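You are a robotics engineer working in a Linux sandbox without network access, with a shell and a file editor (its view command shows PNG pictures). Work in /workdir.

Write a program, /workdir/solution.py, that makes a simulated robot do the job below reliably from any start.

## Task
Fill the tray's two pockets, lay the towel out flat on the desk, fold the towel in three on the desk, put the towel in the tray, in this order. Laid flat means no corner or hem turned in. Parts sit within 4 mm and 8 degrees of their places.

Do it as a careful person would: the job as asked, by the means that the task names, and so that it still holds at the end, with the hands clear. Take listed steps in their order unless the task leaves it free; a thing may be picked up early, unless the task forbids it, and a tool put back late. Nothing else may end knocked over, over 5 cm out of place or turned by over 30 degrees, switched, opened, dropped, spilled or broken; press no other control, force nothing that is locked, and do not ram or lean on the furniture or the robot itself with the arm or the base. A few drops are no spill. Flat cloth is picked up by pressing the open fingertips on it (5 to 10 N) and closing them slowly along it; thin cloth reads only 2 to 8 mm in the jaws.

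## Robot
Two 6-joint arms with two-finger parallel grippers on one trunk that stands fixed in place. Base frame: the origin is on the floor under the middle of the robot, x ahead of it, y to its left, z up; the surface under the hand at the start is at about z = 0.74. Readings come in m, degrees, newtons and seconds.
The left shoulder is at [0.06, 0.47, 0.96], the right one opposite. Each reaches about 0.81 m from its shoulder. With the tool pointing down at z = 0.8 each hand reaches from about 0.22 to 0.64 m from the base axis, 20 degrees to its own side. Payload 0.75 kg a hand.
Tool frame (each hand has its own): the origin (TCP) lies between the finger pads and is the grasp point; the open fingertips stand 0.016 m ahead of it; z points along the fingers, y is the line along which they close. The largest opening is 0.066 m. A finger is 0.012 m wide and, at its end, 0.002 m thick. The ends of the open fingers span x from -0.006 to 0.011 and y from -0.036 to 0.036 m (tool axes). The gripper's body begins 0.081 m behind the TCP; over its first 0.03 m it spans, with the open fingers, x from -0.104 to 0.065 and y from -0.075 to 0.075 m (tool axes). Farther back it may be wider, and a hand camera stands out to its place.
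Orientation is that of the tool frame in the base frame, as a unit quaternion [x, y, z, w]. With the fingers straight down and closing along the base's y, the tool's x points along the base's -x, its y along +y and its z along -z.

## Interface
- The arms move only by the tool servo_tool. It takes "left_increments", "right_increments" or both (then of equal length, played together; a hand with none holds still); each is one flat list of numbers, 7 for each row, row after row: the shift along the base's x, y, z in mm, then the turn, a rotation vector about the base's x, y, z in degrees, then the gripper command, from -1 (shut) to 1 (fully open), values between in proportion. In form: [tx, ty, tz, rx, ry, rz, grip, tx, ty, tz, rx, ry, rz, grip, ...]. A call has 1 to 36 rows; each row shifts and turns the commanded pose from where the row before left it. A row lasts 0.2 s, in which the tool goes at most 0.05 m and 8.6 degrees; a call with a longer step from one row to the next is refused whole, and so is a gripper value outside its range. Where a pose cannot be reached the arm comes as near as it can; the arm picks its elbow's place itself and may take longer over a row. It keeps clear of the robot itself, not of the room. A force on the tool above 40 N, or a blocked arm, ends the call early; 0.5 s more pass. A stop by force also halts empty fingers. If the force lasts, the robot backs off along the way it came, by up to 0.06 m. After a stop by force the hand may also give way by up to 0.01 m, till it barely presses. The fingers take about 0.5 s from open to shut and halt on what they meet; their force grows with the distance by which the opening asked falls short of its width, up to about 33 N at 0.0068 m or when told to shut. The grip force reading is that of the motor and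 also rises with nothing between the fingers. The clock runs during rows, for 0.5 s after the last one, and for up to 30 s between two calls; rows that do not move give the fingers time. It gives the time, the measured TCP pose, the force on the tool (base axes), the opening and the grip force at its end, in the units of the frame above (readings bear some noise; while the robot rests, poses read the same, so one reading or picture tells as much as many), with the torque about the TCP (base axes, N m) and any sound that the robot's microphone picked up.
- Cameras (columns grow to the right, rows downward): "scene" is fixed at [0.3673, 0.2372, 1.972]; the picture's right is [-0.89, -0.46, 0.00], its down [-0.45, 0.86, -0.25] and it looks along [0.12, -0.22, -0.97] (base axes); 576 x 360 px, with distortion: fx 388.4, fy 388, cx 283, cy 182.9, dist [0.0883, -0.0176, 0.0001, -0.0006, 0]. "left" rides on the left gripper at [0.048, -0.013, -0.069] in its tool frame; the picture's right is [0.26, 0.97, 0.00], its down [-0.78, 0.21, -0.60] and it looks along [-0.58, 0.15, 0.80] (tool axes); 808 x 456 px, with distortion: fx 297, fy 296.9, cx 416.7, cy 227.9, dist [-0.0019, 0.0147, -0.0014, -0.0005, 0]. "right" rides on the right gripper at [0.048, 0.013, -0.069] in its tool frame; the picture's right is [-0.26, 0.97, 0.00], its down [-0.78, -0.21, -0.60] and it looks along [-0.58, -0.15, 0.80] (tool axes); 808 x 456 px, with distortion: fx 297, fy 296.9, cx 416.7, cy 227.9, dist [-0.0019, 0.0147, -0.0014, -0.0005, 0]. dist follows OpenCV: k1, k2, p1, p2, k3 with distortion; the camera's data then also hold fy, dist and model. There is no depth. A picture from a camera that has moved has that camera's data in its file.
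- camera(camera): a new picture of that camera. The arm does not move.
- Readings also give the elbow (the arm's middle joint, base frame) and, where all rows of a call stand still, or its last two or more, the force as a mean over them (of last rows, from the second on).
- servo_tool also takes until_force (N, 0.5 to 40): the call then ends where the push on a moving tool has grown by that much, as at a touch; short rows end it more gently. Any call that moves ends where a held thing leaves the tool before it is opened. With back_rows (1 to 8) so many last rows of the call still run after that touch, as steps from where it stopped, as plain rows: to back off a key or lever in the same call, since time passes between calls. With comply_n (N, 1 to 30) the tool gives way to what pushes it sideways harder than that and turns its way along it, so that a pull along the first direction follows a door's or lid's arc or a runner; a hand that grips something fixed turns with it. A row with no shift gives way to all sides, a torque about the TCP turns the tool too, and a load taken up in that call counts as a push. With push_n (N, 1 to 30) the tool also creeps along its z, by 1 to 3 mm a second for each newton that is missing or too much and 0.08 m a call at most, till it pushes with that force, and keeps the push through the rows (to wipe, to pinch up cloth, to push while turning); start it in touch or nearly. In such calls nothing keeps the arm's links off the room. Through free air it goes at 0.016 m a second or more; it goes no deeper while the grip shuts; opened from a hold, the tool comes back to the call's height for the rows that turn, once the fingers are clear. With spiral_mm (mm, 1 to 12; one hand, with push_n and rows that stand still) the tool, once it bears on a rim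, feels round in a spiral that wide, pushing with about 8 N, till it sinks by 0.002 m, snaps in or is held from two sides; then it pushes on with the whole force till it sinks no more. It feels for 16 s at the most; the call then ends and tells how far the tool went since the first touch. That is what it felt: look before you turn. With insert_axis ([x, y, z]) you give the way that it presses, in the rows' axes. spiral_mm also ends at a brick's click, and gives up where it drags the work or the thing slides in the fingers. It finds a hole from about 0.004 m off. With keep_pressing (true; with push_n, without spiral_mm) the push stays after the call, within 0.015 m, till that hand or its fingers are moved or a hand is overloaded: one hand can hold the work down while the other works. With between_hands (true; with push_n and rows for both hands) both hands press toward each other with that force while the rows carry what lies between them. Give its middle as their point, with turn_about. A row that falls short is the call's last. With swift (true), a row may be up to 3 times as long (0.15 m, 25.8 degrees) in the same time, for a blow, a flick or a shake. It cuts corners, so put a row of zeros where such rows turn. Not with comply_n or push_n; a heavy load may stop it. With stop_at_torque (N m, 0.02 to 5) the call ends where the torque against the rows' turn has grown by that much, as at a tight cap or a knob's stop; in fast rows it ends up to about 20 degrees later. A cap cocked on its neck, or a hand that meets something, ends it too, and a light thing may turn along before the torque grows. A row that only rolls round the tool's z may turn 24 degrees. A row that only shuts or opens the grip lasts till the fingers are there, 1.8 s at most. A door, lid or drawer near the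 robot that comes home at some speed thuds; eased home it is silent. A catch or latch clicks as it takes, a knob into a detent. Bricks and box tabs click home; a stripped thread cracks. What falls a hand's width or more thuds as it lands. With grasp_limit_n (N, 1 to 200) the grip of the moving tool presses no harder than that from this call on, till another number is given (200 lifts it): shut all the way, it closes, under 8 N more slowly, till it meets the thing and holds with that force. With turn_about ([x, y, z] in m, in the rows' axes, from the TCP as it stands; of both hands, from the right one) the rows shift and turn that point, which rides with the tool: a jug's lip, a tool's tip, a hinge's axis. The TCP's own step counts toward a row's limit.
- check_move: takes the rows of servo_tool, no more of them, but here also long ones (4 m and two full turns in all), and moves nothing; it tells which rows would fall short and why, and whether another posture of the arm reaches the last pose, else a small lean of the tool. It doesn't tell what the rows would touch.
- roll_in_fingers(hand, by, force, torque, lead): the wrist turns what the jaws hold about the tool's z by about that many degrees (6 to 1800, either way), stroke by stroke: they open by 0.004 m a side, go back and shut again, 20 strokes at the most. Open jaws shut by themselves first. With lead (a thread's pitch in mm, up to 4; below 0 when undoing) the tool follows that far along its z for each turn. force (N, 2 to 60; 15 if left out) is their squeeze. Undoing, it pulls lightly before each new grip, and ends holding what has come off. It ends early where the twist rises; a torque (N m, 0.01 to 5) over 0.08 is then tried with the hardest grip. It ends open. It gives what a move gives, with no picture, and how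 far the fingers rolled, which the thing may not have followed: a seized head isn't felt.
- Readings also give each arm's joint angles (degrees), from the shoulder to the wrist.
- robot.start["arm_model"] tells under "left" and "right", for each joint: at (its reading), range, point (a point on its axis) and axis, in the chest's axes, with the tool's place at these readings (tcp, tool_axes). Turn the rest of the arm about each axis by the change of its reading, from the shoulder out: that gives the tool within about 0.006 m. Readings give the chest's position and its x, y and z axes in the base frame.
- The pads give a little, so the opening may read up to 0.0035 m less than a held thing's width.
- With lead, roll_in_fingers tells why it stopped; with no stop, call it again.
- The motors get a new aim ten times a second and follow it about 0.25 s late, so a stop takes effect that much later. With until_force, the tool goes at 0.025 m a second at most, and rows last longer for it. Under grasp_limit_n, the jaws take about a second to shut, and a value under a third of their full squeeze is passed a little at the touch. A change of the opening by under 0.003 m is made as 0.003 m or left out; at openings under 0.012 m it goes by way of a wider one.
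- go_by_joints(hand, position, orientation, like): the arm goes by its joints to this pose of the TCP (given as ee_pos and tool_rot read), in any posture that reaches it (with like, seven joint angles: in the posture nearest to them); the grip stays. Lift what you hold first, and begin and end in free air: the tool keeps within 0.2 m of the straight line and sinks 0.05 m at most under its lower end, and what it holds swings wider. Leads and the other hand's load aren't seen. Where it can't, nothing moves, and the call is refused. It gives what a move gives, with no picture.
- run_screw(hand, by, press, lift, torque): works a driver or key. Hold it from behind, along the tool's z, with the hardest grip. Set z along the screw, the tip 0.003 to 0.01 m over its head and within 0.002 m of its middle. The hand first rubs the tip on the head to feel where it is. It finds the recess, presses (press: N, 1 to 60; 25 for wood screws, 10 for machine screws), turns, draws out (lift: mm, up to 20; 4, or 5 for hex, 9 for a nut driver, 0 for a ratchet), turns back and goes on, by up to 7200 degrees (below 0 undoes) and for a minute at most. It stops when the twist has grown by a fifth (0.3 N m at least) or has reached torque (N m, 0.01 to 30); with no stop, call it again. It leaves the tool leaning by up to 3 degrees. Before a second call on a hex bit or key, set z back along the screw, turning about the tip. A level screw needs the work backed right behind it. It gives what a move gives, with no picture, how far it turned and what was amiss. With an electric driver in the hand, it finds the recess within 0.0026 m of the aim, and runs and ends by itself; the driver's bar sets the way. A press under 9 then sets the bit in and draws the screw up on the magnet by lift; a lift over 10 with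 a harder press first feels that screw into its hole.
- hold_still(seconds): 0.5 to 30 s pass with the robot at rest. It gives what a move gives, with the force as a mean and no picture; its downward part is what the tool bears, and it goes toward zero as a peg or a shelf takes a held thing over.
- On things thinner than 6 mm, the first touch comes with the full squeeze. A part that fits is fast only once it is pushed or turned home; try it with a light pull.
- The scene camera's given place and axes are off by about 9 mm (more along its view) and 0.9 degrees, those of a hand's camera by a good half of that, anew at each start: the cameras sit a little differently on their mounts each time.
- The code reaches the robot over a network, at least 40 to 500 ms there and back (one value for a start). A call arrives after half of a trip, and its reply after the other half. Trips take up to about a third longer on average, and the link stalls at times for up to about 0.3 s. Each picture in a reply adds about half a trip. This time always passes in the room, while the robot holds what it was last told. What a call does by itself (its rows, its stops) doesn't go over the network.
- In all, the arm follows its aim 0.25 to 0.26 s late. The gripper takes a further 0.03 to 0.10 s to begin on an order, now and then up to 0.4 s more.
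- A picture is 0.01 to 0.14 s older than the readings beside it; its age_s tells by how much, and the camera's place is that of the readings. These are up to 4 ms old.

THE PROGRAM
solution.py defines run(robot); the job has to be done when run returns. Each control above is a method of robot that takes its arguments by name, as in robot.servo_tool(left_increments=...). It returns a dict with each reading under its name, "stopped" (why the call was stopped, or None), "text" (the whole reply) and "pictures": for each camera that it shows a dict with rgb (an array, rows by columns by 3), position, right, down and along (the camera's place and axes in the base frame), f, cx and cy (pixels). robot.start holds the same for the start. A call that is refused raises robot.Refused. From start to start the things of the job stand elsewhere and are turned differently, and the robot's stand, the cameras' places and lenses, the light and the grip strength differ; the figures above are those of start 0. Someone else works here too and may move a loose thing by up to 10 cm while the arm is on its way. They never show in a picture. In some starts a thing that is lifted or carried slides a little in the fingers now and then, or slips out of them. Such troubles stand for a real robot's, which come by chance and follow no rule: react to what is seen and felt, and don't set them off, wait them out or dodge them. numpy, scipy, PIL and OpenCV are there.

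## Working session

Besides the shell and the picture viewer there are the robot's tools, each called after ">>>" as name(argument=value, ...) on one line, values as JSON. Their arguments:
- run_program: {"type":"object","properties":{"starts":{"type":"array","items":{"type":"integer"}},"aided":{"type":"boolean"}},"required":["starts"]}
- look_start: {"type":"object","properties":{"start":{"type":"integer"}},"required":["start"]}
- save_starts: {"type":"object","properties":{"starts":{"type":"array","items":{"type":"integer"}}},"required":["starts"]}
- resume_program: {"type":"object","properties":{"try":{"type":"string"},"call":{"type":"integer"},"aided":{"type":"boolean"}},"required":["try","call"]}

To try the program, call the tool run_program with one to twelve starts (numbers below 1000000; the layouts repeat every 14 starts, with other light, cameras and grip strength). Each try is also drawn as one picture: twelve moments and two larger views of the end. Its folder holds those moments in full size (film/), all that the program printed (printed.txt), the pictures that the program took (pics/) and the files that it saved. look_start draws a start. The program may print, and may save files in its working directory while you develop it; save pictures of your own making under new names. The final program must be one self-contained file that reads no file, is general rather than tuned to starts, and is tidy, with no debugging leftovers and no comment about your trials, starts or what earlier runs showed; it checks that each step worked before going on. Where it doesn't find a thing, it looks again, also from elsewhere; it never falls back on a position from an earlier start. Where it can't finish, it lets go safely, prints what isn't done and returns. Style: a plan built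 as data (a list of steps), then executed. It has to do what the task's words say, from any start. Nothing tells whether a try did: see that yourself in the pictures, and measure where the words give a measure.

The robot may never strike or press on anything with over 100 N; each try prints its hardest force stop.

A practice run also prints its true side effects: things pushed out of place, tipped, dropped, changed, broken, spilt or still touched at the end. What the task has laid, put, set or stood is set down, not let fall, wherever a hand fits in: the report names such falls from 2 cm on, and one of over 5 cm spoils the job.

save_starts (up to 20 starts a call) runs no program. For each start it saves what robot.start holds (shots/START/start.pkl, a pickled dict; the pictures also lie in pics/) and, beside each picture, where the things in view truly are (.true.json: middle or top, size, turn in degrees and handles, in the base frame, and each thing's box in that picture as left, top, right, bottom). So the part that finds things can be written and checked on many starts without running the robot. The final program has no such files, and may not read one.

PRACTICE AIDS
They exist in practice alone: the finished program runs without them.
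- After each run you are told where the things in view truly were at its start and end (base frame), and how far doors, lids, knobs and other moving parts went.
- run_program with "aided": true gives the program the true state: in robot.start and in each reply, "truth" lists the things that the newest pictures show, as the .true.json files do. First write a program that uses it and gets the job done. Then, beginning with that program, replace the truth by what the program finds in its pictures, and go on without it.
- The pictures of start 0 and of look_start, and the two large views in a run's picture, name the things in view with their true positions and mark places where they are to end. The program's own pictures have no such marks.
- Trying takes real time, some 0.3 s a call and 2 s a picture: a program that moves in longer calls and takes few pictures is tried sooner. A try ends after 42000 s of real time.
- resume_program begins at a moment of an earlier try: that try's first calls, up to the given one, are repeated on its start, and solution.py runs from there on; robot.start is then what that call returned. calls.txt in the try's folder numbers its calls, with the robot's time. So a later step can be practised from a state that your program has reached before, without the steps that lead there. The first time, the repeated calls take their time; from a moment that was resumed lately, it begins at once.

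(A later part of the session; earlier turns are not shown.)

```bash
cd /workdir; cat dev/src/e_parts.py dev/src/z_plan.py dev/dbg.py dev/mk.py
```

```text
# ---------------------------------------------------------------- the parts

GRIP_MIDDLE = vec(0.0035, 0, 0)
CARRY_GAP = 0.012
HANDOVER_SPOTS = np.array([(0.30, 0.0), (0.36, -0.01), (0.30, -0.06), (0.30, 0.04), (0.38, 0.04)])
TIPPING_SPOTS = np.array([(0.40, -0.09), (0.36, -0.06), (0.44, -0.11)])
TIP_FROM, TIP_TO = 42.0, -48.0
SETTING_YAW = {JAR: 55.0, SOAP: 90.0}


def lookouts(model):
    """Pairs of poses from which the hands' cameras see the whole desk and the tray between them."""
    x, y, _ = model.tray
    return [(leaning((0.30, 0.30, 1.05), -10, -15), leaning((0.28, -0.12, 1.0), 30, -5)),
            (leaning((0.38, 0.42, 0.95), -100), leaning((x - 0.1, y - 0.03, 0.93), 90)),
            (leaning((0.42, 0.15, 0.97), -100), leaning((x - 0.02, y + 0.07, 0.95), -80)),
            (leaning((0.33, 0.18, 0.95), 60), leaning((x - 0.18, y, 0.95), 0))]


def sight(rig, part, view):
    """Where a view shows a part, be it on the desk, in its pocket or elsewhere in the tray; or None."""
    sighting = Sighting(part, view, rig.model)
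    placing = sighting.resting()
    if placing is None or rig.model.over_tray(placing.point, 0.03):
        placing = sighting.in_tray() if view.name in HANDS else placing
    if placing is not None:
        rig.parts[part] = placing
    return placing


def find(rig, part):
    rig.parts.pop(part, None)
    rig.park()
    scene = rig.look('scene')
    rig.towel_points = ROOM.xy[(sample(towel_evidence(scene), scene.camera.project(ROOM.points(DESK_Z + 0.015))) > 0.5)
                               & rig.model.on_desk(ROOM.xy) & (ROOM.xy[..., 0] > PLATFORM_END + 0.04)][::7]
    if sight(rig, part, scene):
        return
    for poses in lookouts(rig.model):
        rig.travel(dict(zip(HANDS, poses)))
        if any(sight(rig, part, rig.look(hand)) for hand in HANDS):
            return
    raise Trouble(f'the {part.name} is not to be seen')


def obstacles(rig, part):
    """Points of everything else that stands on the desk."""
    rim = rig.model.from_tray(TRAY_HALF * np.mgrid[-1:1:21j, -1:1:11j].reshape(2, -1).T)
    others = [placing.corners(other)[::3, :2] for other, placing in rig.parts.items() if other is not part]
    return np.concatenate([rim, rig.towel_points, *others])


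def gaps(points, others):
    return norm(np.asarray(points)[..., None, :2] - others).min(-1)


def lengthwise(part, placing):
    """The heading of the longest of a part's level axes; from a jar that lies, it points from the lid to the foot."""
    level = np.argsort(np.abs(placing.axes[2]))[:2]
    return heading(-placing.axes[:, level[np.argmax(part.half[level])]])


def grasp_pose(rig, hand, part, placing, lean=None):
    """The pose in which a hand best takes a part, leaning as asked or else as little as it can; or None."""
    bearing, upright = bearing_of(hand, placing.point), placing.tilt < 45
    top = placing.corners(part)[:, 2].max()
    depth = (0.016 if part.is_round else 0.008) if upright else min(0.026, top - DESK_Z - 0.021)
    point = vec(*placing.point[:2], top - depth)
    if upright:
        point[:2] += (point[2] - placing.point[2]) * placing.axes[:2, 2] / placing.axes[2, 2]
    if rig.model.over_tray(point):
        bearing = rig.model.tray[2] + 80
    if part.is_round and placing.tilt < 8:
        yaws = bearing + np.arange(-75, 76, 15)
    else:
        yaws = lengthwise(part, placing) + vec(0, 180)
    near, choices = obstacles(rig, part), []
    for yaw in bearing + wrap(yaws - bearing):
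        fingers = point[:2] + np.outer((-0.04, 0.04), across(toward(yaw)))
        cost = abs(yaw - bearing) + 5000 * max(0.02 - gaps(fingers, near).min(), 0)
        choices += [(cost + 30 * abs(angle) + 200 * abs(roll), yaw, angle, roll) for roll in (0, -8, 8, -16, 16)
                    for angle in (range(-20, 36, 5) if lean is None else (lean,))]
    for _, yaw, angle, roll in sorted(choices):
        pose = leaning(point, yaw, angle, roll)
        pose[:3] -= axes_of(pose) @ GRIP_MIDDLE
        if all(within_reach(hand, moved(pose, z=z), opening(part, placing)) for z in (0, 0.06)):
            return pose
    return None


def opening(part, placing):
    return 0.05 if part is SOAP and abs(placing.axes[2, 1]) < 0.7 else OPEN


def lean_of(pose):
    return np.inf if pose is None else norm(pose[4:])


def hover(rig, hand, part, lean):
    """Brings the open hand over a part, following it if it has been moved; returns the pose to take it in."""
    arm = rig.arms[hand]
    for _ in range(5):
        placing = rig.parts[part]
        pose = grasp_pose(rig, hand, part, placing, lean)
        if pose is None:
            raise Trouble(f'the {part.name} is out of the {hand} hand\'s reach')
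        above = moved(pose, z=placing.corners(part)[:, 2].max() + 0.036 - pose[2])
        if norm(arm.pose[:3] - above[:3]) < 0.008 and norm(arm.pose[3:] - above[3:]) < 20:
            return pose, above
        rig.travel({hand: above}, OPEN)
        for aside in (0, 0.05, -0.05):
            if aside:
                back = vec(*(aside * across(toward(pose[3])) - 0.03 * toward(pose[3])), 0.08)
                rig.go({hand: reaching(hand, above[:3] + back, pose[3])})
            if sight(rig, part, rig.look(hand)):
                break
        else:
            del rig.parts[part]
            raise Trouble(f'the {part.name} is no longer where it was')
    raise Trouble(f'the {part.name} does not stay in one place')


def in_tool(arm, placing):
    point, axes = arm.tool
    return Placing(axes.T @ (placing.point - point), axes.T @ placing.axes)


def in_room(tool, grip):
    return Placing(tool[0] + tool[1] @ grip.point, tool[1] @ grip.axes)


def pick(rig, hand, part, lean=None):
    """Takes a part and lifts it a little; returns how it sits in the tool's frame."""
    arm = rig.arms[hand]
    pose, above = hover(rig, hand, part, lean)
    rig.go({hand: [Leg(above, opening(part, rig.parts[part])), Leg(pose, rows=3)]}, step=0.015)
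    rig.settle(hand, pose, 0.0015)
    grip = in_tool(arm, rig.parts.pop(part))
    thickness = 2 * part.half[np.argmax(np.abs(grip.axes[1]))]
    if norm(arm.tool[0] - pose[:3]) > 0.005:
        raise Trouble(f'the fingers do not get down beside the {part.name}')
    rig.go({hand: [Leg(jaw=thickness + 0.004), Leg(jaw=thickness - 0.004), Leg(jaw=0.0), Leg()]}, touching=True)
    if abs(arm.width - thickness + 0.001) > 0.005:
        raise Trouble(f'the fingers did not close on the {part.name}')
    rig.go({hand: Leg(moved(pose, z=CARRY_GAP), rows=3)})
    grip.point[1] = 0
    if not part.is_round:
        across_jaws = grip.axes[:, np.argmax(np.abs(grip.axes[1]))]
        grip.axes = turning(across_jaws * np.sign(across_jaws[1]), vec(0, 1, 0)) @ grip.axes
    return grip


def turning(direction, goal):
    """The least rotation that takes one direction to another."""
    axis = np.cross(direction, goal)
    return turn(*(unit(axis) * np.degrees(np.arctan2(norm(axis), direction @ goal))))


def carry(rig, hand, part, goal):
    """Takes the held part to a pose close above the desk, round what is in the way or else over it."""
    start, near = rig.arms[hand].pose, obstacles(rig, part)
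    needed = min(0.052, *(gaps([start, goal], near) - 0.002))
    shares = np.linspace(0, 1, 12)[:, None]
    best = (np.inf, [moved(pose, z=max(0.09 + goal[2] - pose[2], 0)) for pose in (start, goal)])
    for offset in [np.zeros(2)] + [radius * toward(angle) for radius in (0.05, 0.1, 0.16) for angle in range(0, 360, 20)]:
        middle = moved((start + goal) / 2, *offset)
        legs = norm(np.diff([start[:2], middle[:2], goal[:2]], axis=0))
        way = np.r_[start + shares * (middle - start), middle + shares * (goal - middle)]
        if (legs.sum() < best[0] and gaps(way, near).min() >= max(needed, 0.025) and within_reach(hand, middle, 0.04)
                and rig.model.on_desk(middle, 0.035) and middle[0] > PLATFORM_END + 0.06):
            best = (legs.sum(), [middle])
    rig.go({hand: best[1] + [goal]}, step=0.022)


def let_go(rig, hand, gap):
    arm = rig.arms[hand]
    rig.go({hand: [Leg(jaw=arm.width + 0.001), Leg(jaw=min(arm.width + gap, OPEN))]}, touching=True)
    rig.go({hand: [Leg(moved(arm.pose, z=0.035), rows=4), moved(arm.pose, z=0.07)]}, step=0.02)


def set_down(rig, hand, part, grip, spot, yaw, lean):
    """Carries the held part to a spot of the desk and sets it down there."""
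    pose = leaning((0, 0, 0), yaw, lean)
    own = in_room((pose[:3], axes_of(pose)), grip)
    pose[:3] = vec(*(spot - own.point[:2]), DESK_Z - own.corners(part)[:, 2].min())
    carry(rig, hand, part, moved(pose, z=CARRY_GAP))
    rig.go({hand: Leg(moved(pose, z=-0.002), rows=4)}, touching=True)
    rig.parts[part] = in_room(rig.arms[hand].tool, grip)
    let_go(rig, hand, OPEN)


def free_spot(rig, part, spots):
    room = np.minimum(gaps(spots, obstacles(rig, part)), 0.09) + rig.model.on_desk(spots, 0.04)
    return spots[np.argmax(room)]


def bring(rig, part):
    """Has a part stand upright where the right hand can take it straight from above."""
    for _ in range(7):
        if part not in rig.parts:
            find(rig, part)
        placing = rig.parts[part]
        leans = {hand: lean_of(grasp_pose(rig, hand, part, placing)) for hand in HANDS}
        hand = 'right' if leans['right'] <= leans['left'] else 'left'
        if hand == 'right' and leans[hand] == 0 and placing.tilt < 45:
            return
        rig.park([other for other in HANDS if other != hand])
        if hand == 'right' and leans[hand] == 0:
            stand_up(rig, part)
            continue
        grip = pick(rig, hand, part)
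        spot, pose = free_spot(rig, part, HANDOVER_SPOTS), rig.arms[hand].pose
        yaw = bearing_of('right', spot) - 180 * (hand == 'left') if not part.is_round else bearing_of(hand, spot)
        set_down(rig, hand, part, grip, spot, yaw, pose[4:] @ toward(pose[3]))
    raise Trouble(f'the {part.name} does not come to stand within the right hand\'s reach')


def stand_up(rig, part):
    """Turns a part that lies by a quarter about the jaws, having first laid it where there is room for that."""
    spot = free_spot(rig, part, TIPPING_SPOTS)
    yaw = bearing_of('right', spot) - 80
    placing = rig.parts[part]
    askew = wrap(lengthwise(part, placing) - yaw, 360 if part.is_round else 180)
    if norm(placing.point[:2] - spot) > 0.05 or abs(askew) > 20:
        grip = pick(rig, 'right', part)
        own = lengthwise(part, in_room((np.zeros(3), STRAIGHT_DOWN), grip)) * part.is_round
        set_down(rig, 'right', part, grip, spot, yaw + 180 * (abs(own) > 90), 0)
    else:
        grip = pick(rig, 'right', part, TIP_FROM)
        pose = moved(rig.arms['right'].pose, z=0.025)
        rig.go({'right': [pose, leaning(pose[:3], pose[3], TIP_TO)]}, step=0.02)
        set_down(rig, 'right', part, grip, spot, pose[3], TIP_TO)


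def over_pocket(rig, part, grip, foot_z, aside=(0.0, 0.0)):
    """The pose that holds the part upright and in line with its pocket, its foot at a given height."""
    yaw = rig.model.tray[2] + SETTING_YAW[part]
    axes = axes_of(leaning((0, 0, 0), yaw))
    up = axes @ grip.axes[:, 2]
    axes = turning(up * np.sign(up[2]), vec(0, 0, 1)) @ axes
    if not part.is_round:
        axes = turn(0, 0, wrap(yaw - heading(axes @ grip.axes[:, 0]), 180)) @ axes
    middle = vec(*rig.model.from_tray(part.pocket + aside), foot_z + part.half[2])
    return pose_of('right', middle - axes @ grip.point, axes)


def regard_grip(rig, part, grip):
    """Looks at the held part; returns how it now sits in the hand, and the view."""
    arm, view = rig.arms['right'], rig.look('right')
    placing = Sighting(part, view, rig.model).held(in_room(view.tool, grip))
    return (in_tool(arm, placing) if placing.support > 0.25 else grip), view


def refit_tray(rig, view, *placings):
    """Lets a view tell anew where the tray is, as it slides at a touch."""
    index = rig.model.part['tray']
    rig.model.cov[index, index] += vec(0.002, 0.002, 0.5) ** 2
    return rig.model.fit_room(view, covered(rig, view, *placings))


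def is_seated(rig, part, placing):
    if placing is None:
        return False
    miss = vec(*(rig.model.to_tray(placing.point) - part.pocket), placing.point[2] - TRAY_FLOOR_Z - part.half[2])
    return norm(miss[:2]) < 0.003 and miss[2] < 0.004 and placing.tilt < 6


def insert(rig, part):
    """Takes a part with the right hand and sets it into its pocket."""
    arm, model = rig.arms['right'], rig.model
    rig.park(['left'])
    grip = pick(rig, 'right', part)
    clear_z, beside = RIM_Z + 0.018, 0.058 * toward(SETTING_YAW[part] - 90)
    if model.over_tray(arm.pose):
        rig.go({'right': moved(arm.pose, z=max(clear_z - in_room(arm.tool, grip).corners(part)[:, 2].min(), 0))}, step=0.008)
        grip, _ = regard_grip(rig, part, grip)
    else:
        entry = vec(beside[0], TRAY_HALF[1] + 0.056 - part.pocket[1])
        carry(rig, 'right', part, over_pocket(rig, part, grip, DESK_Z + CARRY_GAP, entry))
        grip, _ = regard_grip(rig, part, grip)
        rig.go({'right': over_pocket(rig, part, grip, clear_z, entry)}, step=0.015)
    rig.go({'right': over_pocket(rig, part, grip, clear_z, beside)}, step=0.02)
    grip, view = regard_grip(rig, part, grip)
    if not refit_tray(rig, view, (part, in_room(view.tool, grip))):
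        set_down(rig, 'right', part, grip, free_spot(rig, part, HANDOVER_SPOTS[2:]), 70, 0)
        survey(rig)
        raise Trouble('the tray is not where it was')
    rig.go({'right': over_pocket(rig, part, grip, clear_z - 0.008)}, step=0.015)
    for nudge in ((0, 0), (0, 0), (0, 0.002), (0, -0.002), (0.002, 0), (-0.002, 0)):
        rig.go({'right': over_pocket(rig, part, grip, BLOCK_Z + 0.005)}, step=0.006)
        grip, _ = regard_grip(rig, part, grip)
        rig.settle('right', over_pocket(rig, part, grip, BLOCK_Z + 0.003, nudge))
        entered = over_pocket(rig, part, grip, POCKET_EDGE_Z - 0.007, nudge)
        rig.go({'right': entered}, step=0.003, touching=True)
        if arm.tool[0][2] - entered[2] < 0.0035:
            break
    rig.go({'right': moved(arm.pose, z=TRAY_FLOOR_Z - POCKET_EDGE_Z + 0.005)}, step=0.004, touching=True)
    let_go(rig, 'right', 0.011)
    if not is_seated(rig, part, sight(rig, part, rig.look('right'))):
        raise Trouble(f'the {part.name} does not sit in its pocket')


# ---------------------------------------------------------------- the plan

@dataclass
class Step:
    """A piece of the job. Its action raises Trouble unless it worked; the plan then goes back by so many steps."""
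    aim: str
    action: callable
    arguments: tuple = ()
    back: int = 0
    tries: int = 6


PLAN = [
    Step('find desk and tray', survey, tries=3),
    Step('bring the jar to the right hand', bring, (JAR,)),
    Step('set the jar into its pocket', insert, (JAR,), back=1),
    Step('bring the soap to the right hand', bring, (SOAP,)),
    Step('set the soap into its pocket', insert, (SOAP,), back=1),
]


def free_hands(rig):
    """Sets down whatever the hands hold, opens them and lifts them clear."""
    for hand, arm in rig.arms.items():
        try:
            if arm.jaw == 0 and arm.width > 0.02:
                level = RIM_Z if rig.model.over_tray(arm.pose, 0.02) else DESK_Z
                rig.go({hand: moved(arm.pose, z=min(level + 0.04 - arm.pose[2], 0))}, step=0.008, touching=True)
        except Halt:
            pass
    for hand, arm in rig.arms.items():
        try:
            rig.go({hand: [Leg(jaw=OPEN), moved(arm.pose, z=max(TRAVEL_Z - arm.pose[2], 0))]}, step=0.02)
        except Halt:
            pass


def run(robot):
    rig = Rig(robot)
    number, failures = 0, [0] * len(PLAN)
    while number < len(PLAN):
        step = PLAN[number]
        try:
            step.action(rig, *step.arguments)
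            number += 1
        except Trouble as trouble:
            print(f'Could not {step.aim}: {trouble}.')
            free_hands(rig)
            failures[number] += 1
            if failures[number] == step.tries:
                print('Not done:', '; '.join(step.aim for step in PLAN[number - step.back:]))
                return
            number -= step.back
    print('Done.')


# ======================= development wrapper (not part of the final program)
import pickle, traceback, time as _time, copy as _copy, os as _os
np.set_printoptions(precision=3, suppress=True, linewidth=200)
_log = open('log.txt', 'w')
class D: calls = []; views = []; truth = []; t = 0.0; depth = 0; rig = None; reading = None; stack = []
def print(*a): _log.write('%6.1f #%d ' % (D.t, len(D.calls)) + ' ' * D.depth + ' '.join(str(x) for x in a) + '\n'); _log.flush()
class Recorder:
    def __init__(s, robot): s.robot = robot; s.start = robot.start; s.Refused = robot.Refused
    def call(s, name, kw):
        try: r = getattr(s.robot, name)(**kw)
        except s.Refused as e: print('REFUSED', e); D.calls.append((name, kw, 'refused')); raise
        keep = {k: v for k, v in r.items() if k not in ('pictures', 'text')}
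        keep['pictures'] = {n: {k: v for k, v in p.items() if k != 'rgb'} for n, p in r.get('pictures', {}).items()}
        D.calls.append((name, kw, keep)); D.t = r.get('time', D.t) or D.t
        if name == 'camera': D.truth = r.get('truth') or []
        else: D.reading = r
        if r.get('stopped'): print('STOPPED', r['stopped'])
        elif 'short' in r.get('text', ''): t = r['text']; i = t.find('short'); print('SHORT', t[max(i - 60, 0):i + 120].replace('\n', ' | '))
        return r
    def servo_tool(s, **kw): return s.call('servo_tool', kw)
    def camera(s, **kw): return s.call('camera', kw)
    def hold_still(s, **kw): return s.call('hold_still', kw)
def true(name): return next((t for t in D.truth if name in t['name']), None)
def brief(x):
    if isinstance(x, Part): return x.name
    if isinstance(x, View): return x.name
    if isinstance(x, Rig): return ''
    if isinstance(x, Placing): return 'P(%s tilt %.1f yaw %.1f sup %.2f)' % ((1000 * x.point).round(1), x.tilt, heading(x.axes[:, 0]), x.support)
    if isinstance(x, (tuple, list)): return '(' + ', '.join(brief(y) for y in x[:6]) + ')'
    if isinstance(x, dict): return '{' + ', '.join(brief(k) + ':' + brief(y) for k, y in x.items()) + '}'
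    if isinstance(x, np.ndarray): return str(x) if x.size < 13 else 'arr'
    if isinstance(x, float): return '%.3f' % x
    return str(x).replace('\n', '')[:160]
def trace(name, after=None, enter=False):
    if name not in globals(): return
    f = globals()[name]
    def g(*a, **k):
        if enter: print('>', name, *map(brief, a))
        D.depth += 1; D.stack.append(name); t0 = _time.process_time()
        try: r = f(*a, **k)
        finally: D.depth -= 1; D.stack.pop()
        if not enter or r is not None or after: print('<', name, *([] if enter else map(brief, a)), '=', brief(r), after(r, *a) if after else '', '' if enter else '[%.1fs]' % (_time.process_time() - t0))
        return r
    globals()[name] = g
    for st in PLAN:
        if st.action is f: st.action = g
def part_truth(r, rig, part, *a):
    t = true(part.name); T = true('gift tray')
    if t is None: return 'not in view'
    s = 'TRUE %s tilt %s yaw %s' % ((1000 * np.array(t['centre'])).round(), t['tilt'], t['yaw'])
    if T and t['centre'][1] < -0.2: s += ' pocket off %s' % (1000 * ((np.array(t['centre'][:2]) - T['centre'][:2]) @ turn(0, 0, T['yaw'] + 90)[:2, :2] - part.pocket)).round(1)
    return s
def tray_truth(r, rig, *a):
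    T = true('gift tray'); return 'tray %s desk %s TRUE %s' % (rig.model.tray, rig.model.desk, T and (T['centre'], T['yaw']))
def towel_truth(*a):
    t = true('towel')
    return t and 'TOWEL open %s top %s %s' % (t['lies_open'], t['top_z'], np.array(t['own_corners']).round(3).tolist())
_look = Rig.look
def look(rig, name):
    v = _look(rig, name); m = rig.model
    D.views.append(dict(call=len(D.calls), name=name, width=v.width, state=m.state.copy(), cov=m.cov.astype(np.float32), gain=dict(m.gain), mount=m.mount, stack=list(D.stack),
                        arms={h: (a.pose.copy(), a.joints.copy(), a.jaw, a.width) for h, a in rig.arms.items()}, parts={p.name: (q.point, q.axes) for p, q in rig.parts.items()}))
    return v
Rig.look = look
_settle = Rig.settle
def settle(rig, hand, pose, *a):
    n = len(D.calls); _settle(rig, hand, pose, *a); e = rig.arms[hand].measured - pose
    print('settle', len(D.calls) - n, (1000 * e[:3]).round(1), e[3:].round(1))
Rig.settle = settle
for n in ('bring', 'insert', 'find', 'pick', 'set_down', 'stand_up', 'free_hands'): trace(n, enter=True)
trace('survey', tray_truth, True); trace('sight', part_truth); trace('refit_tray', tray_truth)
trace('regard_grip', lambda r, rig, part, grip: 'room %s ' % brief(in_room(rig.arms['right'].tool, r[0])) + 'est off %s ' % (1000 * (rig.model.to_tray(in_room(rig.arms['right'].tool, r[0]).point) - part.pocket)).round(1) + part_truth(r, rig, part))
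_run = run
def run(robot):
    try: _run(Recorder(robot))
    except Exception: print(traceback.format_exc())
    st = {k: v for k, v in robot.start.items() if k != 'pictures'}
    pickle.dump(dict(calls=D.calls, views=D.views, start=st), open('log.pkl', 'wb'))
import glob,sys
def source():
    return ''.join(open(f).read() for f in sorted(glob.glob('/workdir/dev/src/[a-z]_*.py')))
def build():
    open('/workdir/dev/S.py','w').write(source())
if __name__=='__main__':
    build()
    if len(sys.argv)>1:
        extra=''.join(open('/workdir/dev/'+f).read() for f in sys.argv[1:] if f!='final')
        open('/workdir/solution.py','w').write(source()+extra)
        compile(source()+extra,'solution.py','exec')
```

```bash
cd /workdir; cat dev/e5.py; cat dev/gm.py dev/ds.py dev/t7.py
```

```text
def perp(d): return np.array([-d[1], d[0], 0])
class Fail(Exception): pass
def both(g, pts, ys, step=0.04, yaw=None, n=None, **kw):
    g.go(**{h: [air(h, [x, y, z], None if yaw is None else SIGN[h]*yaw, lim=0.582, **kw) for x, z in pts] for h, y in zip(HANDS, ys)}, step=step, n=n)
def letgo(g, hands=HANDS, to=0.2):
    g.go(**{h: [(None, None, to), (g.cmd[h][0] - 0.04*g.cmd[h][1][:, 2] + [0, 0, 0.03],)] for h in hands}, n=[3, 2])
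def sweep(g, d, hands=HANDS, to=-0.2):
    d = np.array(d, float)
    g.go(**{h: [(None, None, to), (g.cmd[h][0] + 0.03*d + [0, 0, 0.003],), (g.cmd[h][0] + 0.04*d + [0, 0, 0.06],)] for h in hands}, n=[2, 3, 2])
def view(g, tag):
    g.go(left=([0.33, 0.2, 1.03], down(-35, -12), 1), right=([0.3, -0.18, 1.03], down(35, -12), 1), step=0.05)
    g.look('left'); g.look('right'); return towel(g, tag)
def held(g, oc, hands=HANDS):
    for h in hands:
        d = np.linalg.norm(oc - g.pose(h)[0], axis=1).min(); print('   held', h, round(d, 3), g.r[h + '_gripper_width'])
        if d > 0.08: raise Fail(h + ' lost')
def edge_pinch(g, cl, cr, inward, var):
    u = unit((cl - cr)*[1, 1, 0]); v = perp(u); v = v*np.sign(v @ inward)
    if np.linalg.norm(cl - cr) < 0.22: raise Fail('corners close')
    if var == 'corner':
        spec = {'left': (cl + 0.022*unit(v - u), perp(unit(v - u))), 'right': (cr + 0.022*unit(v + u), perp(unit(v + u)))}
        pinch(g, spec, shots=True); yaw = 45 if inward[0] > 0 else -45
    else:
        depth, width, still = var
        half = 0.033*(width + 1)/2
        spec = {'left': (cl - 0.015*u + (depth - half)*v, v), 'right': (cr + 0.015*u + (depth - half)*v, v)}
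        pinch(g, spec, width=width, shots=True, shift={h: v*half*still for h in HANDS}, mint=12); yaw = 90
    return np.linalg.norm(g.pose('left')[0] - g.pose('right')[0]), yaw
def run(robot):
    try: main(robot)
    except Fail as e: print('FAIL', e)
    except Exception: print(traceback.format_exc())
def main(robot):
    g = Rig(robot)
    var = random.choice([(0.02, 0.0, 1.0), (0.035, 0.5, 1.0), (0.025, 0.5, 0.0), 'corner']); print('VAR', var)
    t = thing(robot.start['truth'], 'towel'); oc = np.array(t['own_corners']); m = np.array(t['centre'])
    x0 = thing(robot.start['truth'], 'desk')['top'][0] - 0.3
    A = oc[2]; d = unit((m - A)*[1, 1, 0])
    g.go(right=([0.3, -0.3, 1.0], down(40)), step=0.05)
    pinch(g, {'left': (A + 0.022*d, perp(d))})
    g.go(left=[air('left', p) for p in ([0.52, 0.2, 1.1], [0.42, 0.05, 1.3], [0.36, -0.08, 1.27])], step=0.05)
    g.go(left=[air('left', p) for p in ([0.36, -0.08, 1.26], [0.39, 0.02, 1.21], [0.45, 0.15, 1.11], [0.53, 0.30, 0.96])], n=[4, 1, 1, 1], step=0.05)
    g.go(right=([0.33, -0.08, 0.95], down(50, -10)), step=0.05); g.look('right'); oc, m = towel(g, 'tail')
    C = oc[0]; d = unit((m - C)*[1, 1, 0])
    pinch(g, {'right': (C + 0.015*d, perp(d))})
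    xs = max(x0 + 0.08, 0.29); ys = (0.22, -0.19)
    g.go(left=air('left', [0.42, 0.24, 1.05]), right=air('right', [0.36, -0.08, 1.0]), step=0.05)
    both(g, [(xs, 1.03), (xs, 1.01)], ys, n=[1, 3]); oc, m = towel(g, 'diag'); held(g, oc)
    both(g, [(xs + 0.08, 0.96), (xs + 0.2, 0.88), (xs + 0.3, 0.81)], ys)
    g.go(right=(None, None, 0.5), n=[2])
    g.go(right=[air('right', g.cmd['right'][0] + [-0.03, 0, 0.1]), ([0.33, -0.05, 1.0], down(40, -10), 1)], step=0.05)
    g.look('right'); oc, m = towel(g, 'laid')
    B = oc[3]; d = unit(unit((oc[2] - B)*[1, 1, 0]) + unit((oc[0] - B)*[1, 1, 0]))
    pinch(g, {'right': (B + 0.022*d, perp(d))})
    yc = 0.01; ys = (yc + 0.11, yc - 0.11)
    g.go(left=air('left', [0.5, 0.2, 1.0], mint=10), right=air('right', [0.42, 0.0, 1.0], mint=10), step=0.05)
    xs = max(x0 + 0.03, 0.24)
    both(g, [(0.38, 1.2), (xs, 1.18), (xs, 1.17)], ys, n=[1, 1, 3], step=0.05, mint=15); oc, m = towel(g, 'sheet'); held(g, oc)
    both(g, [(xs + 0.07, 1.13), (xs + 0.2, 1.02), (xs + 0.36, 0.86), (0.68, 0.78)], ys, mint=15)
    letgo(g); oc, m = view(g, 'flat1')
    near = oc[np.argsort(oc[:, 0])[:2]]; cl, cr = near[np.argsort(-near[:, 1])]
    w, yaw = edge_pinch(g, cl, cr, np.array([1., 0, 0]), var); ys = (yc + w/2, yc - w/2)
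    both(g, [(0.36, 0.95), (0.55, 1.18), (0.68, 1.18), (0.68, 1.165)], ys, yaw=yaw, step=0.05, mint=15, n=[1, 1, 1, 3]); oc, m = towel(g, 'sheet2'); held(g, oc)
    both(g, [(0.62, 1.125), (0.5, 1.0), (0.35, 0.84), (max(0.275, x0 + 0.035), 0.77)], ys, yaw=yaw, mint=15)
    g.look('left'); sweep(g, [-1, 0, 0]); oc, m = view(g, 'flat2')
    o = np.argsort(oc[:, 0]); near = oc[o[:2]]; cl, cr = near[np.argsort(-near[:, 1])]; fi = o[2:]
    Lt = oc[fi, 0].mean() - near[:, 0].mean()
    w, yaw = edge_pinch(g, cl, cr, np.array([1., 0, 0]), var); ys = (yc + w/2, yc - w/2)
    both(g, [(0.27, 0.85), (0.24, 0.93)], ys, yaw=yaw, mint=15); oc, m = towel(g, 'pulled'); held(g, oc)
    xf = oc[fi, 0].mean(); xt = xf - Lt/3 - 0.015; xc = xf - 2*Lt/3
    both(g, [(xc, 0.89), (xc + 0.07, 0.86), (xt - 0.02, 0.80), (xt, 0.775)], ys, yaw=yaw, step=0.03, mint=15)
    g.look('left'); sweep(g, [1, 0, 0]); oc, m = view(g, 'fold1')
    far = oc[fi]; cl, cr = far[np.argsort(-far[:, 1])]; xf = far[:, 0].mean()
    if var == 'corner': var = (0.025, 0.2, 0.5)
    w, yaw = edge_pinch(g, cl, cr, np.array([-1., 0, 0]), var); ym = far[:, 1].mean(); ys = (ym + w/2, ym - w/2)
    r = Lt/3 - 0.015; xc = xf - Lt/3
    both(g, [(xc + r*np.cos(a), 0.765 + 0.016*a/np.pi + 0.9*r*np.sin(a)) for a in rad([30, 60, 90, 120, 150, 180])], ys, yaw=90, mint=15)
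    g.look('left'); sweep(g, [-1, 0, 0]); oc, m = view(g, 'fold2')
    e = np.array([xc - Lt/6, oc[:, 1].min() + 0.012, 0.74])
    pinch(g, {'right': (e, np.array([0, 1., 0]))}, shots=True)
    g.go(right=[air('right', [e[0], e[1] + 0.08, 0.92], 0), air('right', [e[0], e[1] + 0.04, 1.08], 0)], left=[([0.3, 0.24, 1.0], down(-45, 10)), (None,)]); g.look('left'); towel(g, 'carry')
    T = np.array(thing(robot.start['truth'], 'tray')['top'])
    g.go(right=[air('right', [T[0] + 0.13, T[1], 1.08], 90, toward=30)], left=([0.36, -0.02, 1.0], down(-70, 10)), step=0.05)
    g.go(right=[air('right', [T[0] + a, T[1], z], 90, toward=30) for a, z in ((0.14, 1.035), (0.1, 0.99), (-0.03, 0.89), (-0.13, 0.785))], step=0.03)
    g.look('left'); letgo(g, ('right',), -0.1)
    g.go(right=([T[0] - 0.15, T[1], 1.0], down(20, -10), 1), step=0.05); g.look('right'); towel(g, 'end')
# usage: gm.py cols scale x0 x1 files...  -> dev/v.png (cropped columns x0:x1)
import sys,cv2,numpy as np,os
cols,sc,x0,x1=int(sys.argv[1]),float(sys.argv[2]),int(sys.argv[3]),int(sys.argv[4])
if os.path.exists('/workdir/dev/v.png'): os.remove('/workdir/dev/v.png')
ims=[]
for f in sys.argv[5:]:
    im=cv2.imread(f)
    if im.shape[1]!=808: 
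        k=min((x1-x0)/im.shape[1],456/im.shape[0]); t=cv2.resize(im,None,fx=k,fy=k); im=np.zeros((456,x1-x0,3),np.uint8); im[:t.shape[0],:t.shape[1]]=t[:456,:x1-x0]
    else: im=im[:,x0:x1]
    im=cv2.resize(im,None,fx=sc,fy=sc,interpolation=cv2.INTER_AREA)
    p=f.split('/'); cv2.putText(im,(p[1].split('start')[-1]+':' if 'start' in f else '')+p[-1][:-4],(3,12),0,0.42,(0,255,255),1); ims.append(im)
while len(ims)%cols: ims.append(ims[0]*0)
cv2.imwrite('/workdir/dev/v.png',np.vstack([np.hstack(ims[i:i+cols]) for i in range(0,len(ims),cols)]))
import pickle, cv2, numpy as np, os
def load(run):
    L=pickle.load(open(f'/workdir/runs/{run}/log.pkl','rb'))
    for l in L: l['pic']['rgb']=cv2.imdecode(l['pic']['rgb'],1)
    return L
def sheet(ims,cols,sc=1.0,labels=None,out='/workdir/dev/v.png'):
    ims=[cv2.resize(np.ascontiguousarray(i[...,::-1]),None,fx=sc,fy=sc,interpolation=cv2.INTER_AREA if sc<1 else cv2.INTER_CUBIC) for i in ims]
    H=max(i.shape[0] for i in ims);W=max(i.shape[1] for i in ims)
    ims=[cv2.copyMakeBorder(i,0,H-i.shape[0],0,W-i.shape[1],cv2.BORDER_CONSTANT) for i in ims]
    if labels:
        for i,t in zip(ims,labels): cv2.putText(i,str(t),(3,12),0,.42,(0,255,255),1)
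    while len(ims)%cols: ims.append(ims[0]*0)
    cv2.imwrite(out,np.vstack([np.hstack(ims[i:i+cols]) for i in range(0,len(ims),cols)]))
import sys,pickle,json,glob; sys.path.insert(0,'/workdir/dev')
import mk; mk.build()
from S import *
from ds import sheet
ims=[]
for s in range(0,20): print(s, np.round(json.load(open(f'/workdir/shots/{s}/pics/000_scene.json'))['position'],2), end='; ')
for f in sys.argv[1:]:
    p=json.load(open(f.replace('.png','.json'))); p['rgb']=cv2.imread(f)[...,::-1]; name=f.split('_')[-1][:-4]
    st=pickle.load(open('/workdir/shots/%s/start.pkl'%f.split('start')[1].split('/')[0],'rb')); m=Model(st); m.view(name,st['pictures'][name],0.066)
    v=m.view(name,p,0.066); e=towel_evidence(v)
    ims.append(np.clip(v.rgb,0,255).astype(np.uint8)); ims.append(np.stack([np.maximum(-e,0),np.maximum(e,0),0*e],-1).__mul__(255).astype(np.uint8))
sheet(ims,4,0.47)
```

```bash
cd /workdir; sed -n 1,200p dev/lib0.py; ls runs; ls runs/008_start1 runs/008_start1/pics | head -80; cat shots/0/pics/*scene.true.json | head -c 3000
```

```text
import numpy as np, cv2, json, pickle
from scipy.spatial.transform import Rotation as Rot
np.set_printoptions(precision=4, suppress=True, linewidth=170)
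HANDS = ('left', 'right')
SIGN = {'left': -1.0, 'right': 1.0}
SH = {'left': np.array([0.06, 0.47, 0.96]), 'right': np.array([0.06, -0.47, 0.96])}
L1, L2, L3 = float(np.hypot(0.0596, 0.3)), 0.3, 0.1997
A1 = float(np.arctan2(0.0596, 0.3))
def Rx(a): return Rot.from_rotvec([a, 0, 0]).as_matrix()
def Ry(a): return Rot.from_rotvec([0, a, 0]).as_matrix()
def Rz(a): return Rot.from_rotvec([0, 0, a]).as_matrix()
rad, deg = np.radians, np.degrees
def unit(v):
    v = np.asarray(v, float); return v / np.linalg.norm(v)
def fk(h, q):
    s = SIGN[h]; q = rad(np.asarray(q, float))
    if len(q) == 7: q = q[[0, 1, 3, 4, 5, 6]]
    R = Rz(s*q[0]) @ Ry(q[1]); e = SH[h] + R @ [0.0596, 0, 0.3]
    R = R @ Ry(q[2]); w = e + R @ [0, 0, L2]
    R = R @ Rz(s*q[3]) @ Ry(q[4]) @ Rz(s*q[5])
    return w + R[:, 2]*L3, R
def ik(h, p, R):
    s = SIGN[h]; w = np.asarray(p) - L3*R[:, 2] - SH[h]
    d = np.linalg.norm(w)
    if d > 0.598: return None
    az = np.arctan2(w[1], w[0]); r = np.hypot(w[0], w[1])
    bend = np.arccos(np.clip((d*d - L1*L1 - L2*L2)/(2*L1*L2), -1, 1))
    up = np.arctan2(r, w[2]) - np.arctan2(L2*np.sin(bend), L1 + L2*np.cos(bend))
    q2, q3 = up - A1, bend + A1
    M = (Rz(az) @ Ry(q2 + q3)).T @ R
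    q5 = np.arccos(np.clip(M[2, 2], -1, 1)); q4 = np.arctan2(M[1, 2], M[0, 2]); q6 = np.arctan2(M[2, 1], -M[2, 0])
    if abs(q4) > np.pi/2: q4, q5, q6 = q4 - np.pi*np.sign(q4), -q5, (q6 + 2*np.pi) % (2*np.pi) - np.pi
    return deg([s*az, q2, q3, s*q4, q5, s*q6])
DOWN = np.diag([-1.0, 1, -1])
def down(yaw=0.0, tilt=0.0, toward=None):
    R = Rz(rad(yaw)) @ DOWN
    if tilt:
        a = rad(yaw if toward is None else toward)
        R = Rot.from_rotvec(rad(tilt)*np.array([np.sin(a), -np.cos(a), 0])).as_matrix() @ R
    return R
def azim(h, p): return deg(np.arctan2(p[1]-SH[h][1], p[0]-SH[h][0]))
def need_tilt(h, p, lim=0.57):
    for t in range(0, 90, 1):
        R = down(0, t, azim(h, p))
        if np.linalg.norm(np.asarray(p) - L3*R[:, 2] - SH[h]) < lim: return t
    return 90
class Cam:
    def __init__(s, d):
        s.rgb = d['rgb']; s.p = np.array(d['position'], float)
        R = np.stack([d['right'], d['down'], d['along']], 1); s.R = Rot.from_matrix(R).as_matrix()
        s.K = np.array([[d['f'], 0, d['cx']], [0, d.get('fy', d['f']), d['cy']], [0, 0, 1.0]]); s.dist = np.array(d.get('dist', [0]*5), float)
    def proj(s, P):
        P = (np.asarray(P, float).reshape(-1, 3) - s.p) @ s.R
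        return cv2.projectPoints(P, np.zeros(3), np.zeros(3), s.K, s.dist)[0].reshape(-1, 2)
    def rays(s, uv):
        n = cv2.undistortPoints(np.asarray(uv, float).reshape(-1, 1, 2), s.K, s.dist).reshape(-1, 2)
        return np.c_[n, np.ones(len(n))] @ s.R.T
    def hit(s, uv, z):
        d = s.rays(uv); return s.p + d*((z - s.p[2])/d[:, 2])[:, None]
class Rig:
    def __init__(s, robot):
        s.robot = robot; s.r = robot.start; s.cmd = {}; s.grip = {}
        for h in HANDS:
            s.cmd[h] = s.pose(h); s.grip[h] = 1.0 if s.r[h+'_gripper_width'] > 0.02 else -1.0
        s.n = 0
    def pose(s, h):
        q = s.r[h+'_tool_rot']
        return np.array(s.r[h+'_ee_pos']), Rot.from_quat(q).as_matrix()
    def rows(s, h, way, n):
        p, R = s.cmd[h]; g = s.grip[h]; out = []
        for (p1, R1, g1), k in zip(way, n):
            p1 = p if p1 is None else np.asarray(p1, float); R1 = R if R1 is None else R1; g1 = g if g1 is None else g1
            rv = deg(Rot.from_matrix(R1 @ R.T).as_rotvec())/k
            for i in range(k): out.append([*((p1-p)*1000/k), *rv, g + (g1-g)*(i+1)/k])
            p, R, g = p1, R1, g1
        return out, (p, R), g
    def count(s, h, way, step, turn):
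        p, R = s.cmd[h]; n = []
        for p1, R1, g1 in way:
            p1 = p if p1 is None else np.asarray(p1, float); R1 = R if R1 is None else R1
            n.append(int(max(1, np.ceil(np.linalg.norm(p1-p)/step - 1e-6), np.ceil(deg(Rot.from_matrix(R1 @ R.T).magnitude())/turn))))
            p, R = p1, R1
        return n
    def go(s, step=0.04, turn=8.0, n=None, **kw):
        ways = {h: kw.pop(h) for h in HANDS if h in kw}
        ways = {h: [tuple(x) + (None,)*(3-len(x)) for x in (w if isinstance(w, list) else [w])] for h, w in ways.items()}
        cnt = np.max([s.count(h, w, step, turn) for h, w in ways.items()], 0)
        if n is not None: cnt = np.maximum(cnt, n)
        rows = {}
        for h, w in ways.items():
            rows[h], s.cmd[h], s.grip[h] = s.rows(h, w, cnt)
        tot = int(sum(cnt))
        for i in range(0, tot, 36):
            s.r = s.robot.servo_tool(**{h+'_increments': [float(x) for row in rows[h][i:i+36] for x in row] for h in ways}, **kw)
            if s.r['stopped']:
                print('  stopped:', s.r['stopped'])
                for h in ways: s.cmd[h] = s.pose(h)
                break
        for h in ways:
            p, R = s.pose(h)
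            if np.linalg.norm(p - s.cmd[h][0]) > 0.02:
                print('  short', h, p, s.cmd[h][0], s.r['text'][s.r['text'].find('chest axes'):][70:400].replace('\n', ' | '))
                if np.linalg.norm(p - s.cmd[h][0]) > 0.04 or 'short' in s.r['text']: s.cmd[h] = (p, R)
        return s.r
    def look(s, c):
        r = s.robot.camera(camera=c); s.truth = r.get('truth'); return Cam(r['pictures'][c])
    def say(s, tag, h):
        r = s.r; print(tag, 't', r['time'], h, r[h+'_ee_pos'], 'cmd', s.cmd[h][0], 'F', r[h+'_ft_force'], 'w', r[h+'_gripper_width'], r[h+'_gripper_force'], 'q', r[h+'_joint angles'])
def thing(truth, name):
    for t in truth:
        if t['name'] == name: return t
002_start0
003_start1
004_start1
004_start2
004_start3
004_start4
005_start1
005_start12
005_start3
005_start8
006_start1
006_start2
006_start3
006_start4
006_start6
006_start7
006_start8
006_start9
007_start1
007_start2
007_start3
007_start4
007_start6
007_start7
007_start8
007_start9
008_start1
008_start2
008_start3
008_start4
008_start6
008_start7
008_start8
008_start9
009_start20
009_start21
009_start22
009_start23
009_start24
009_start25
009_start26
009_start27
009_start28
009_start29
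009_start30
009_start31
010_start20
010_start21
010_start22
011_start20
011_start21
012_start21
013_start21
013_start22
013_start23
013_start24
013_start25
013_start26
013_start27
013_start28
013_start29
013_start30
013_start31
013_start32
runs/008_start1:
calls.txt
film
film.png
log.txt
pics
printed.txt
solution.py

runs/008_start1/pics:
000_left.json
000_left.png
000_right.json
000_right.png
000_scene.json
000_scene.png
011_right.json
011_right.png
012_scene.json
012_scene.png
019_scene.json
019_scene.png
024_right.json
024_right.png
025_scene.json
025_scene.png
032_scene.json
032_scene.png
{"time_s": 0.0, "things": [{"name": "bath salts jar", "centre": [0.303, 0.163, 0.773], "size": [0.042, 0.042, 0.067], "yaw": 178.0, "tilt": 0, "foot_top_z": [0.74, 0.807], "box": [320, 265, 331, 278]}, {"name": "wrapped soap", "centre": [0.385, 0.344, 0.765], "size": [0.07, 0.028, 0.05], "yaw": -104.0, "tilt": 0, "foot_top_z": [0.74, 0.79], "box": [259, 304, 283, 330]}, {"name": "towel", "centre": [0.63, 0.278, 0.761], "corners": [[0.574, 0.199, 0.76], [0.751, 0.171, 0.743], [0.679, 0.382, 0.743], [0.529, 0.306, 0.758]], "top_z": 0.815, "own_corners": [[0.619, 0.344, 0.743], [0.543, 0.234, 0.743], [0.751, 0.171, 0.743], [0.646, 0.396, 0.76]], "lies_open": 0.29, "box": [178, 210, 244, 292]}, {"name": "desk", "top": [0.549, -0.04, 0.74], "size": [0.98, 0.588], "yaw": -90.0}, {"name": "tray", "top": [0.528, -0.385, 0.745], "size": [0.188, 0.322], "yaw": -90.0}, {"name": "gift tray", "centre": [0.495, -0.385, 0.757], "size": [0.2, 0.4, 0.034], "yaw": -90.0, "tilt": 0, "foot_top_z": [0.74, 0.774], "box": [275, 48, 409, 140]}]}
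```

View /workdir/start0/pics/000_scene.png

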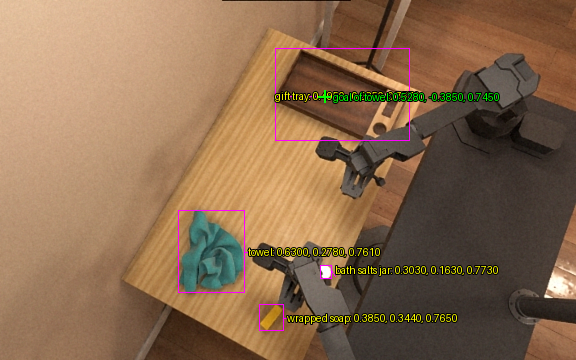

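```bash
cd /workdir; ls runs/008_start1/pics/*.png | xargs -n1 basename | tr '\n' ' '; cat runs/008_start1/log.txt | head -80; python3 dev/gm.py 5 0.62 130 690 runs/008_start1/pics/*scene.png
```

```text
000_left.png 000_right.png 000_scene.png 011_right.png 012_scene.png 019_scene.png 024_right.png 025_scene.png 032_scene.png VAR (0.025, 0.5, 0.0)
   pose left [0.6225 0.2133 0.758 ] yaw -52 tilt 12
  pressed t 5.2 left [0.6193, 0.2154, 0.7587] cmd [0.6219 0.214  0.7512] F [-18.9, 8.0, 14.9] w 0.065 0.1 q [22.3, 62.6, 0.0, 45.1, 7.6, 62.5, -32.5]
  short left [0.6141 0.2201 0.7721] [0.6219 0.214  0.7967] 
  shut t 9.6 left [0.6141, 0.2201, 0.7721] cmd [0.6219 0.214  0.7967] F [6.0, -1.4, -3.5] w 0.0045 24.3 q [22.1, 61.4, 0.0, 44.6, 7.3, 66.3, -32.6]
tail t 19.1 open 0.27 top 0.972 [[0.405, 0.055, 0.748], [0.363, 0.143, 0.743], [0.551, 0.293, 0.959], [0.528, 0.335, 0.75]] sides [0.098 0.323 0.214 0.306]
   pose right [0.4097 0.0692 0.758 ] yaw 72 tilt 18
  pressed t 22.2 right [0.4086, 0.0639, 0.7571] cmd [0.4089 0.0668 0.751 ] F [-7.2, -9.4, 9.0] w 0.0657 0.2 q [54.9, 64.1, 0.0, 43.4, 7.6, 56.6, -19.9]
  short right [0.4064 0.0585 0.7747] [0.4089 0.0668 0.7951] 
  shut t 25.6 right [0.4064, 0.0585, 0.7747] cmd [0.4089 0.0668 0.7951] F [3.1, 2.7, -4.2] w 0.0072 16.4 q [54.7, 62.3, 0.0, 43.1, 7.6, 60.5, -19.9]
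diag t 29.3 open 0.22 top 1.022 [[0.278, -0.184, 1.006], [0.241, -0.048, 0.791], [0.304, 0.201, 1.01], [0.288, 0.141, 0.831]] sides [0.257 0.338 0.189 0.369]
   held left 0.023 0.0041
   held right 0.014 0.0065
laid t 36.1 open 0.61 top 0.815 [[0.645, -0.182, 0.745], [0.393, -0.074, 0.748], [0.604, 0.205, 0.805], [0.441, 0.127, 0.743]] sides [0.274 0.354 0.191 0.37 ]
   pose right [0.4622 0.1211 0.758 ] yaw 56 tilt 40
  pressed t 39.7 right [0.4552, 0.1165, 0.7604] cmd [0.4575 0.1142 0.7489] F [-8.3, -10.1, 9.9] w 0.0659 0.1 q [55.6, 66.9, 0.0, 44.5, 2.9, 28.6, -3.1]
  short right [0.4563 0.1073 0.7754] [0.4575 0.1142 0.7984] 
  shut t 43.9 right [0.4563, 0.1073, 0.7754] cmd [0.4575 0.1142 0.7984] F [9.4, 12.1, -5.3] w 0.0034 5.7 q [55.1, 64.3, 0.0, 45.7, 2.9, 32.2, -3.1]
  short left [0.4892 0.1765 0.9876] [0.5 0.2 1. ] 
  short right [0.4104 0.0124 0.9864] [0.42 0.   1.  ] 
  stopped: stopped in row 11 (right hand): the held thing left the tool; the commanded pose is now the measured one
sheet t 48.5 open 0.1 top 1.174 [[0.21, 0.132, 0.743], [0.179, 0.026, 0.817], [0.251, 0.095, 1.174], [0.308, 0.175, 0.96]] sides [0.133 0.371 0.235 0.242]
   held left 0.023 0.0041
   held right 0.189 0.0
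FAIL right lost
```

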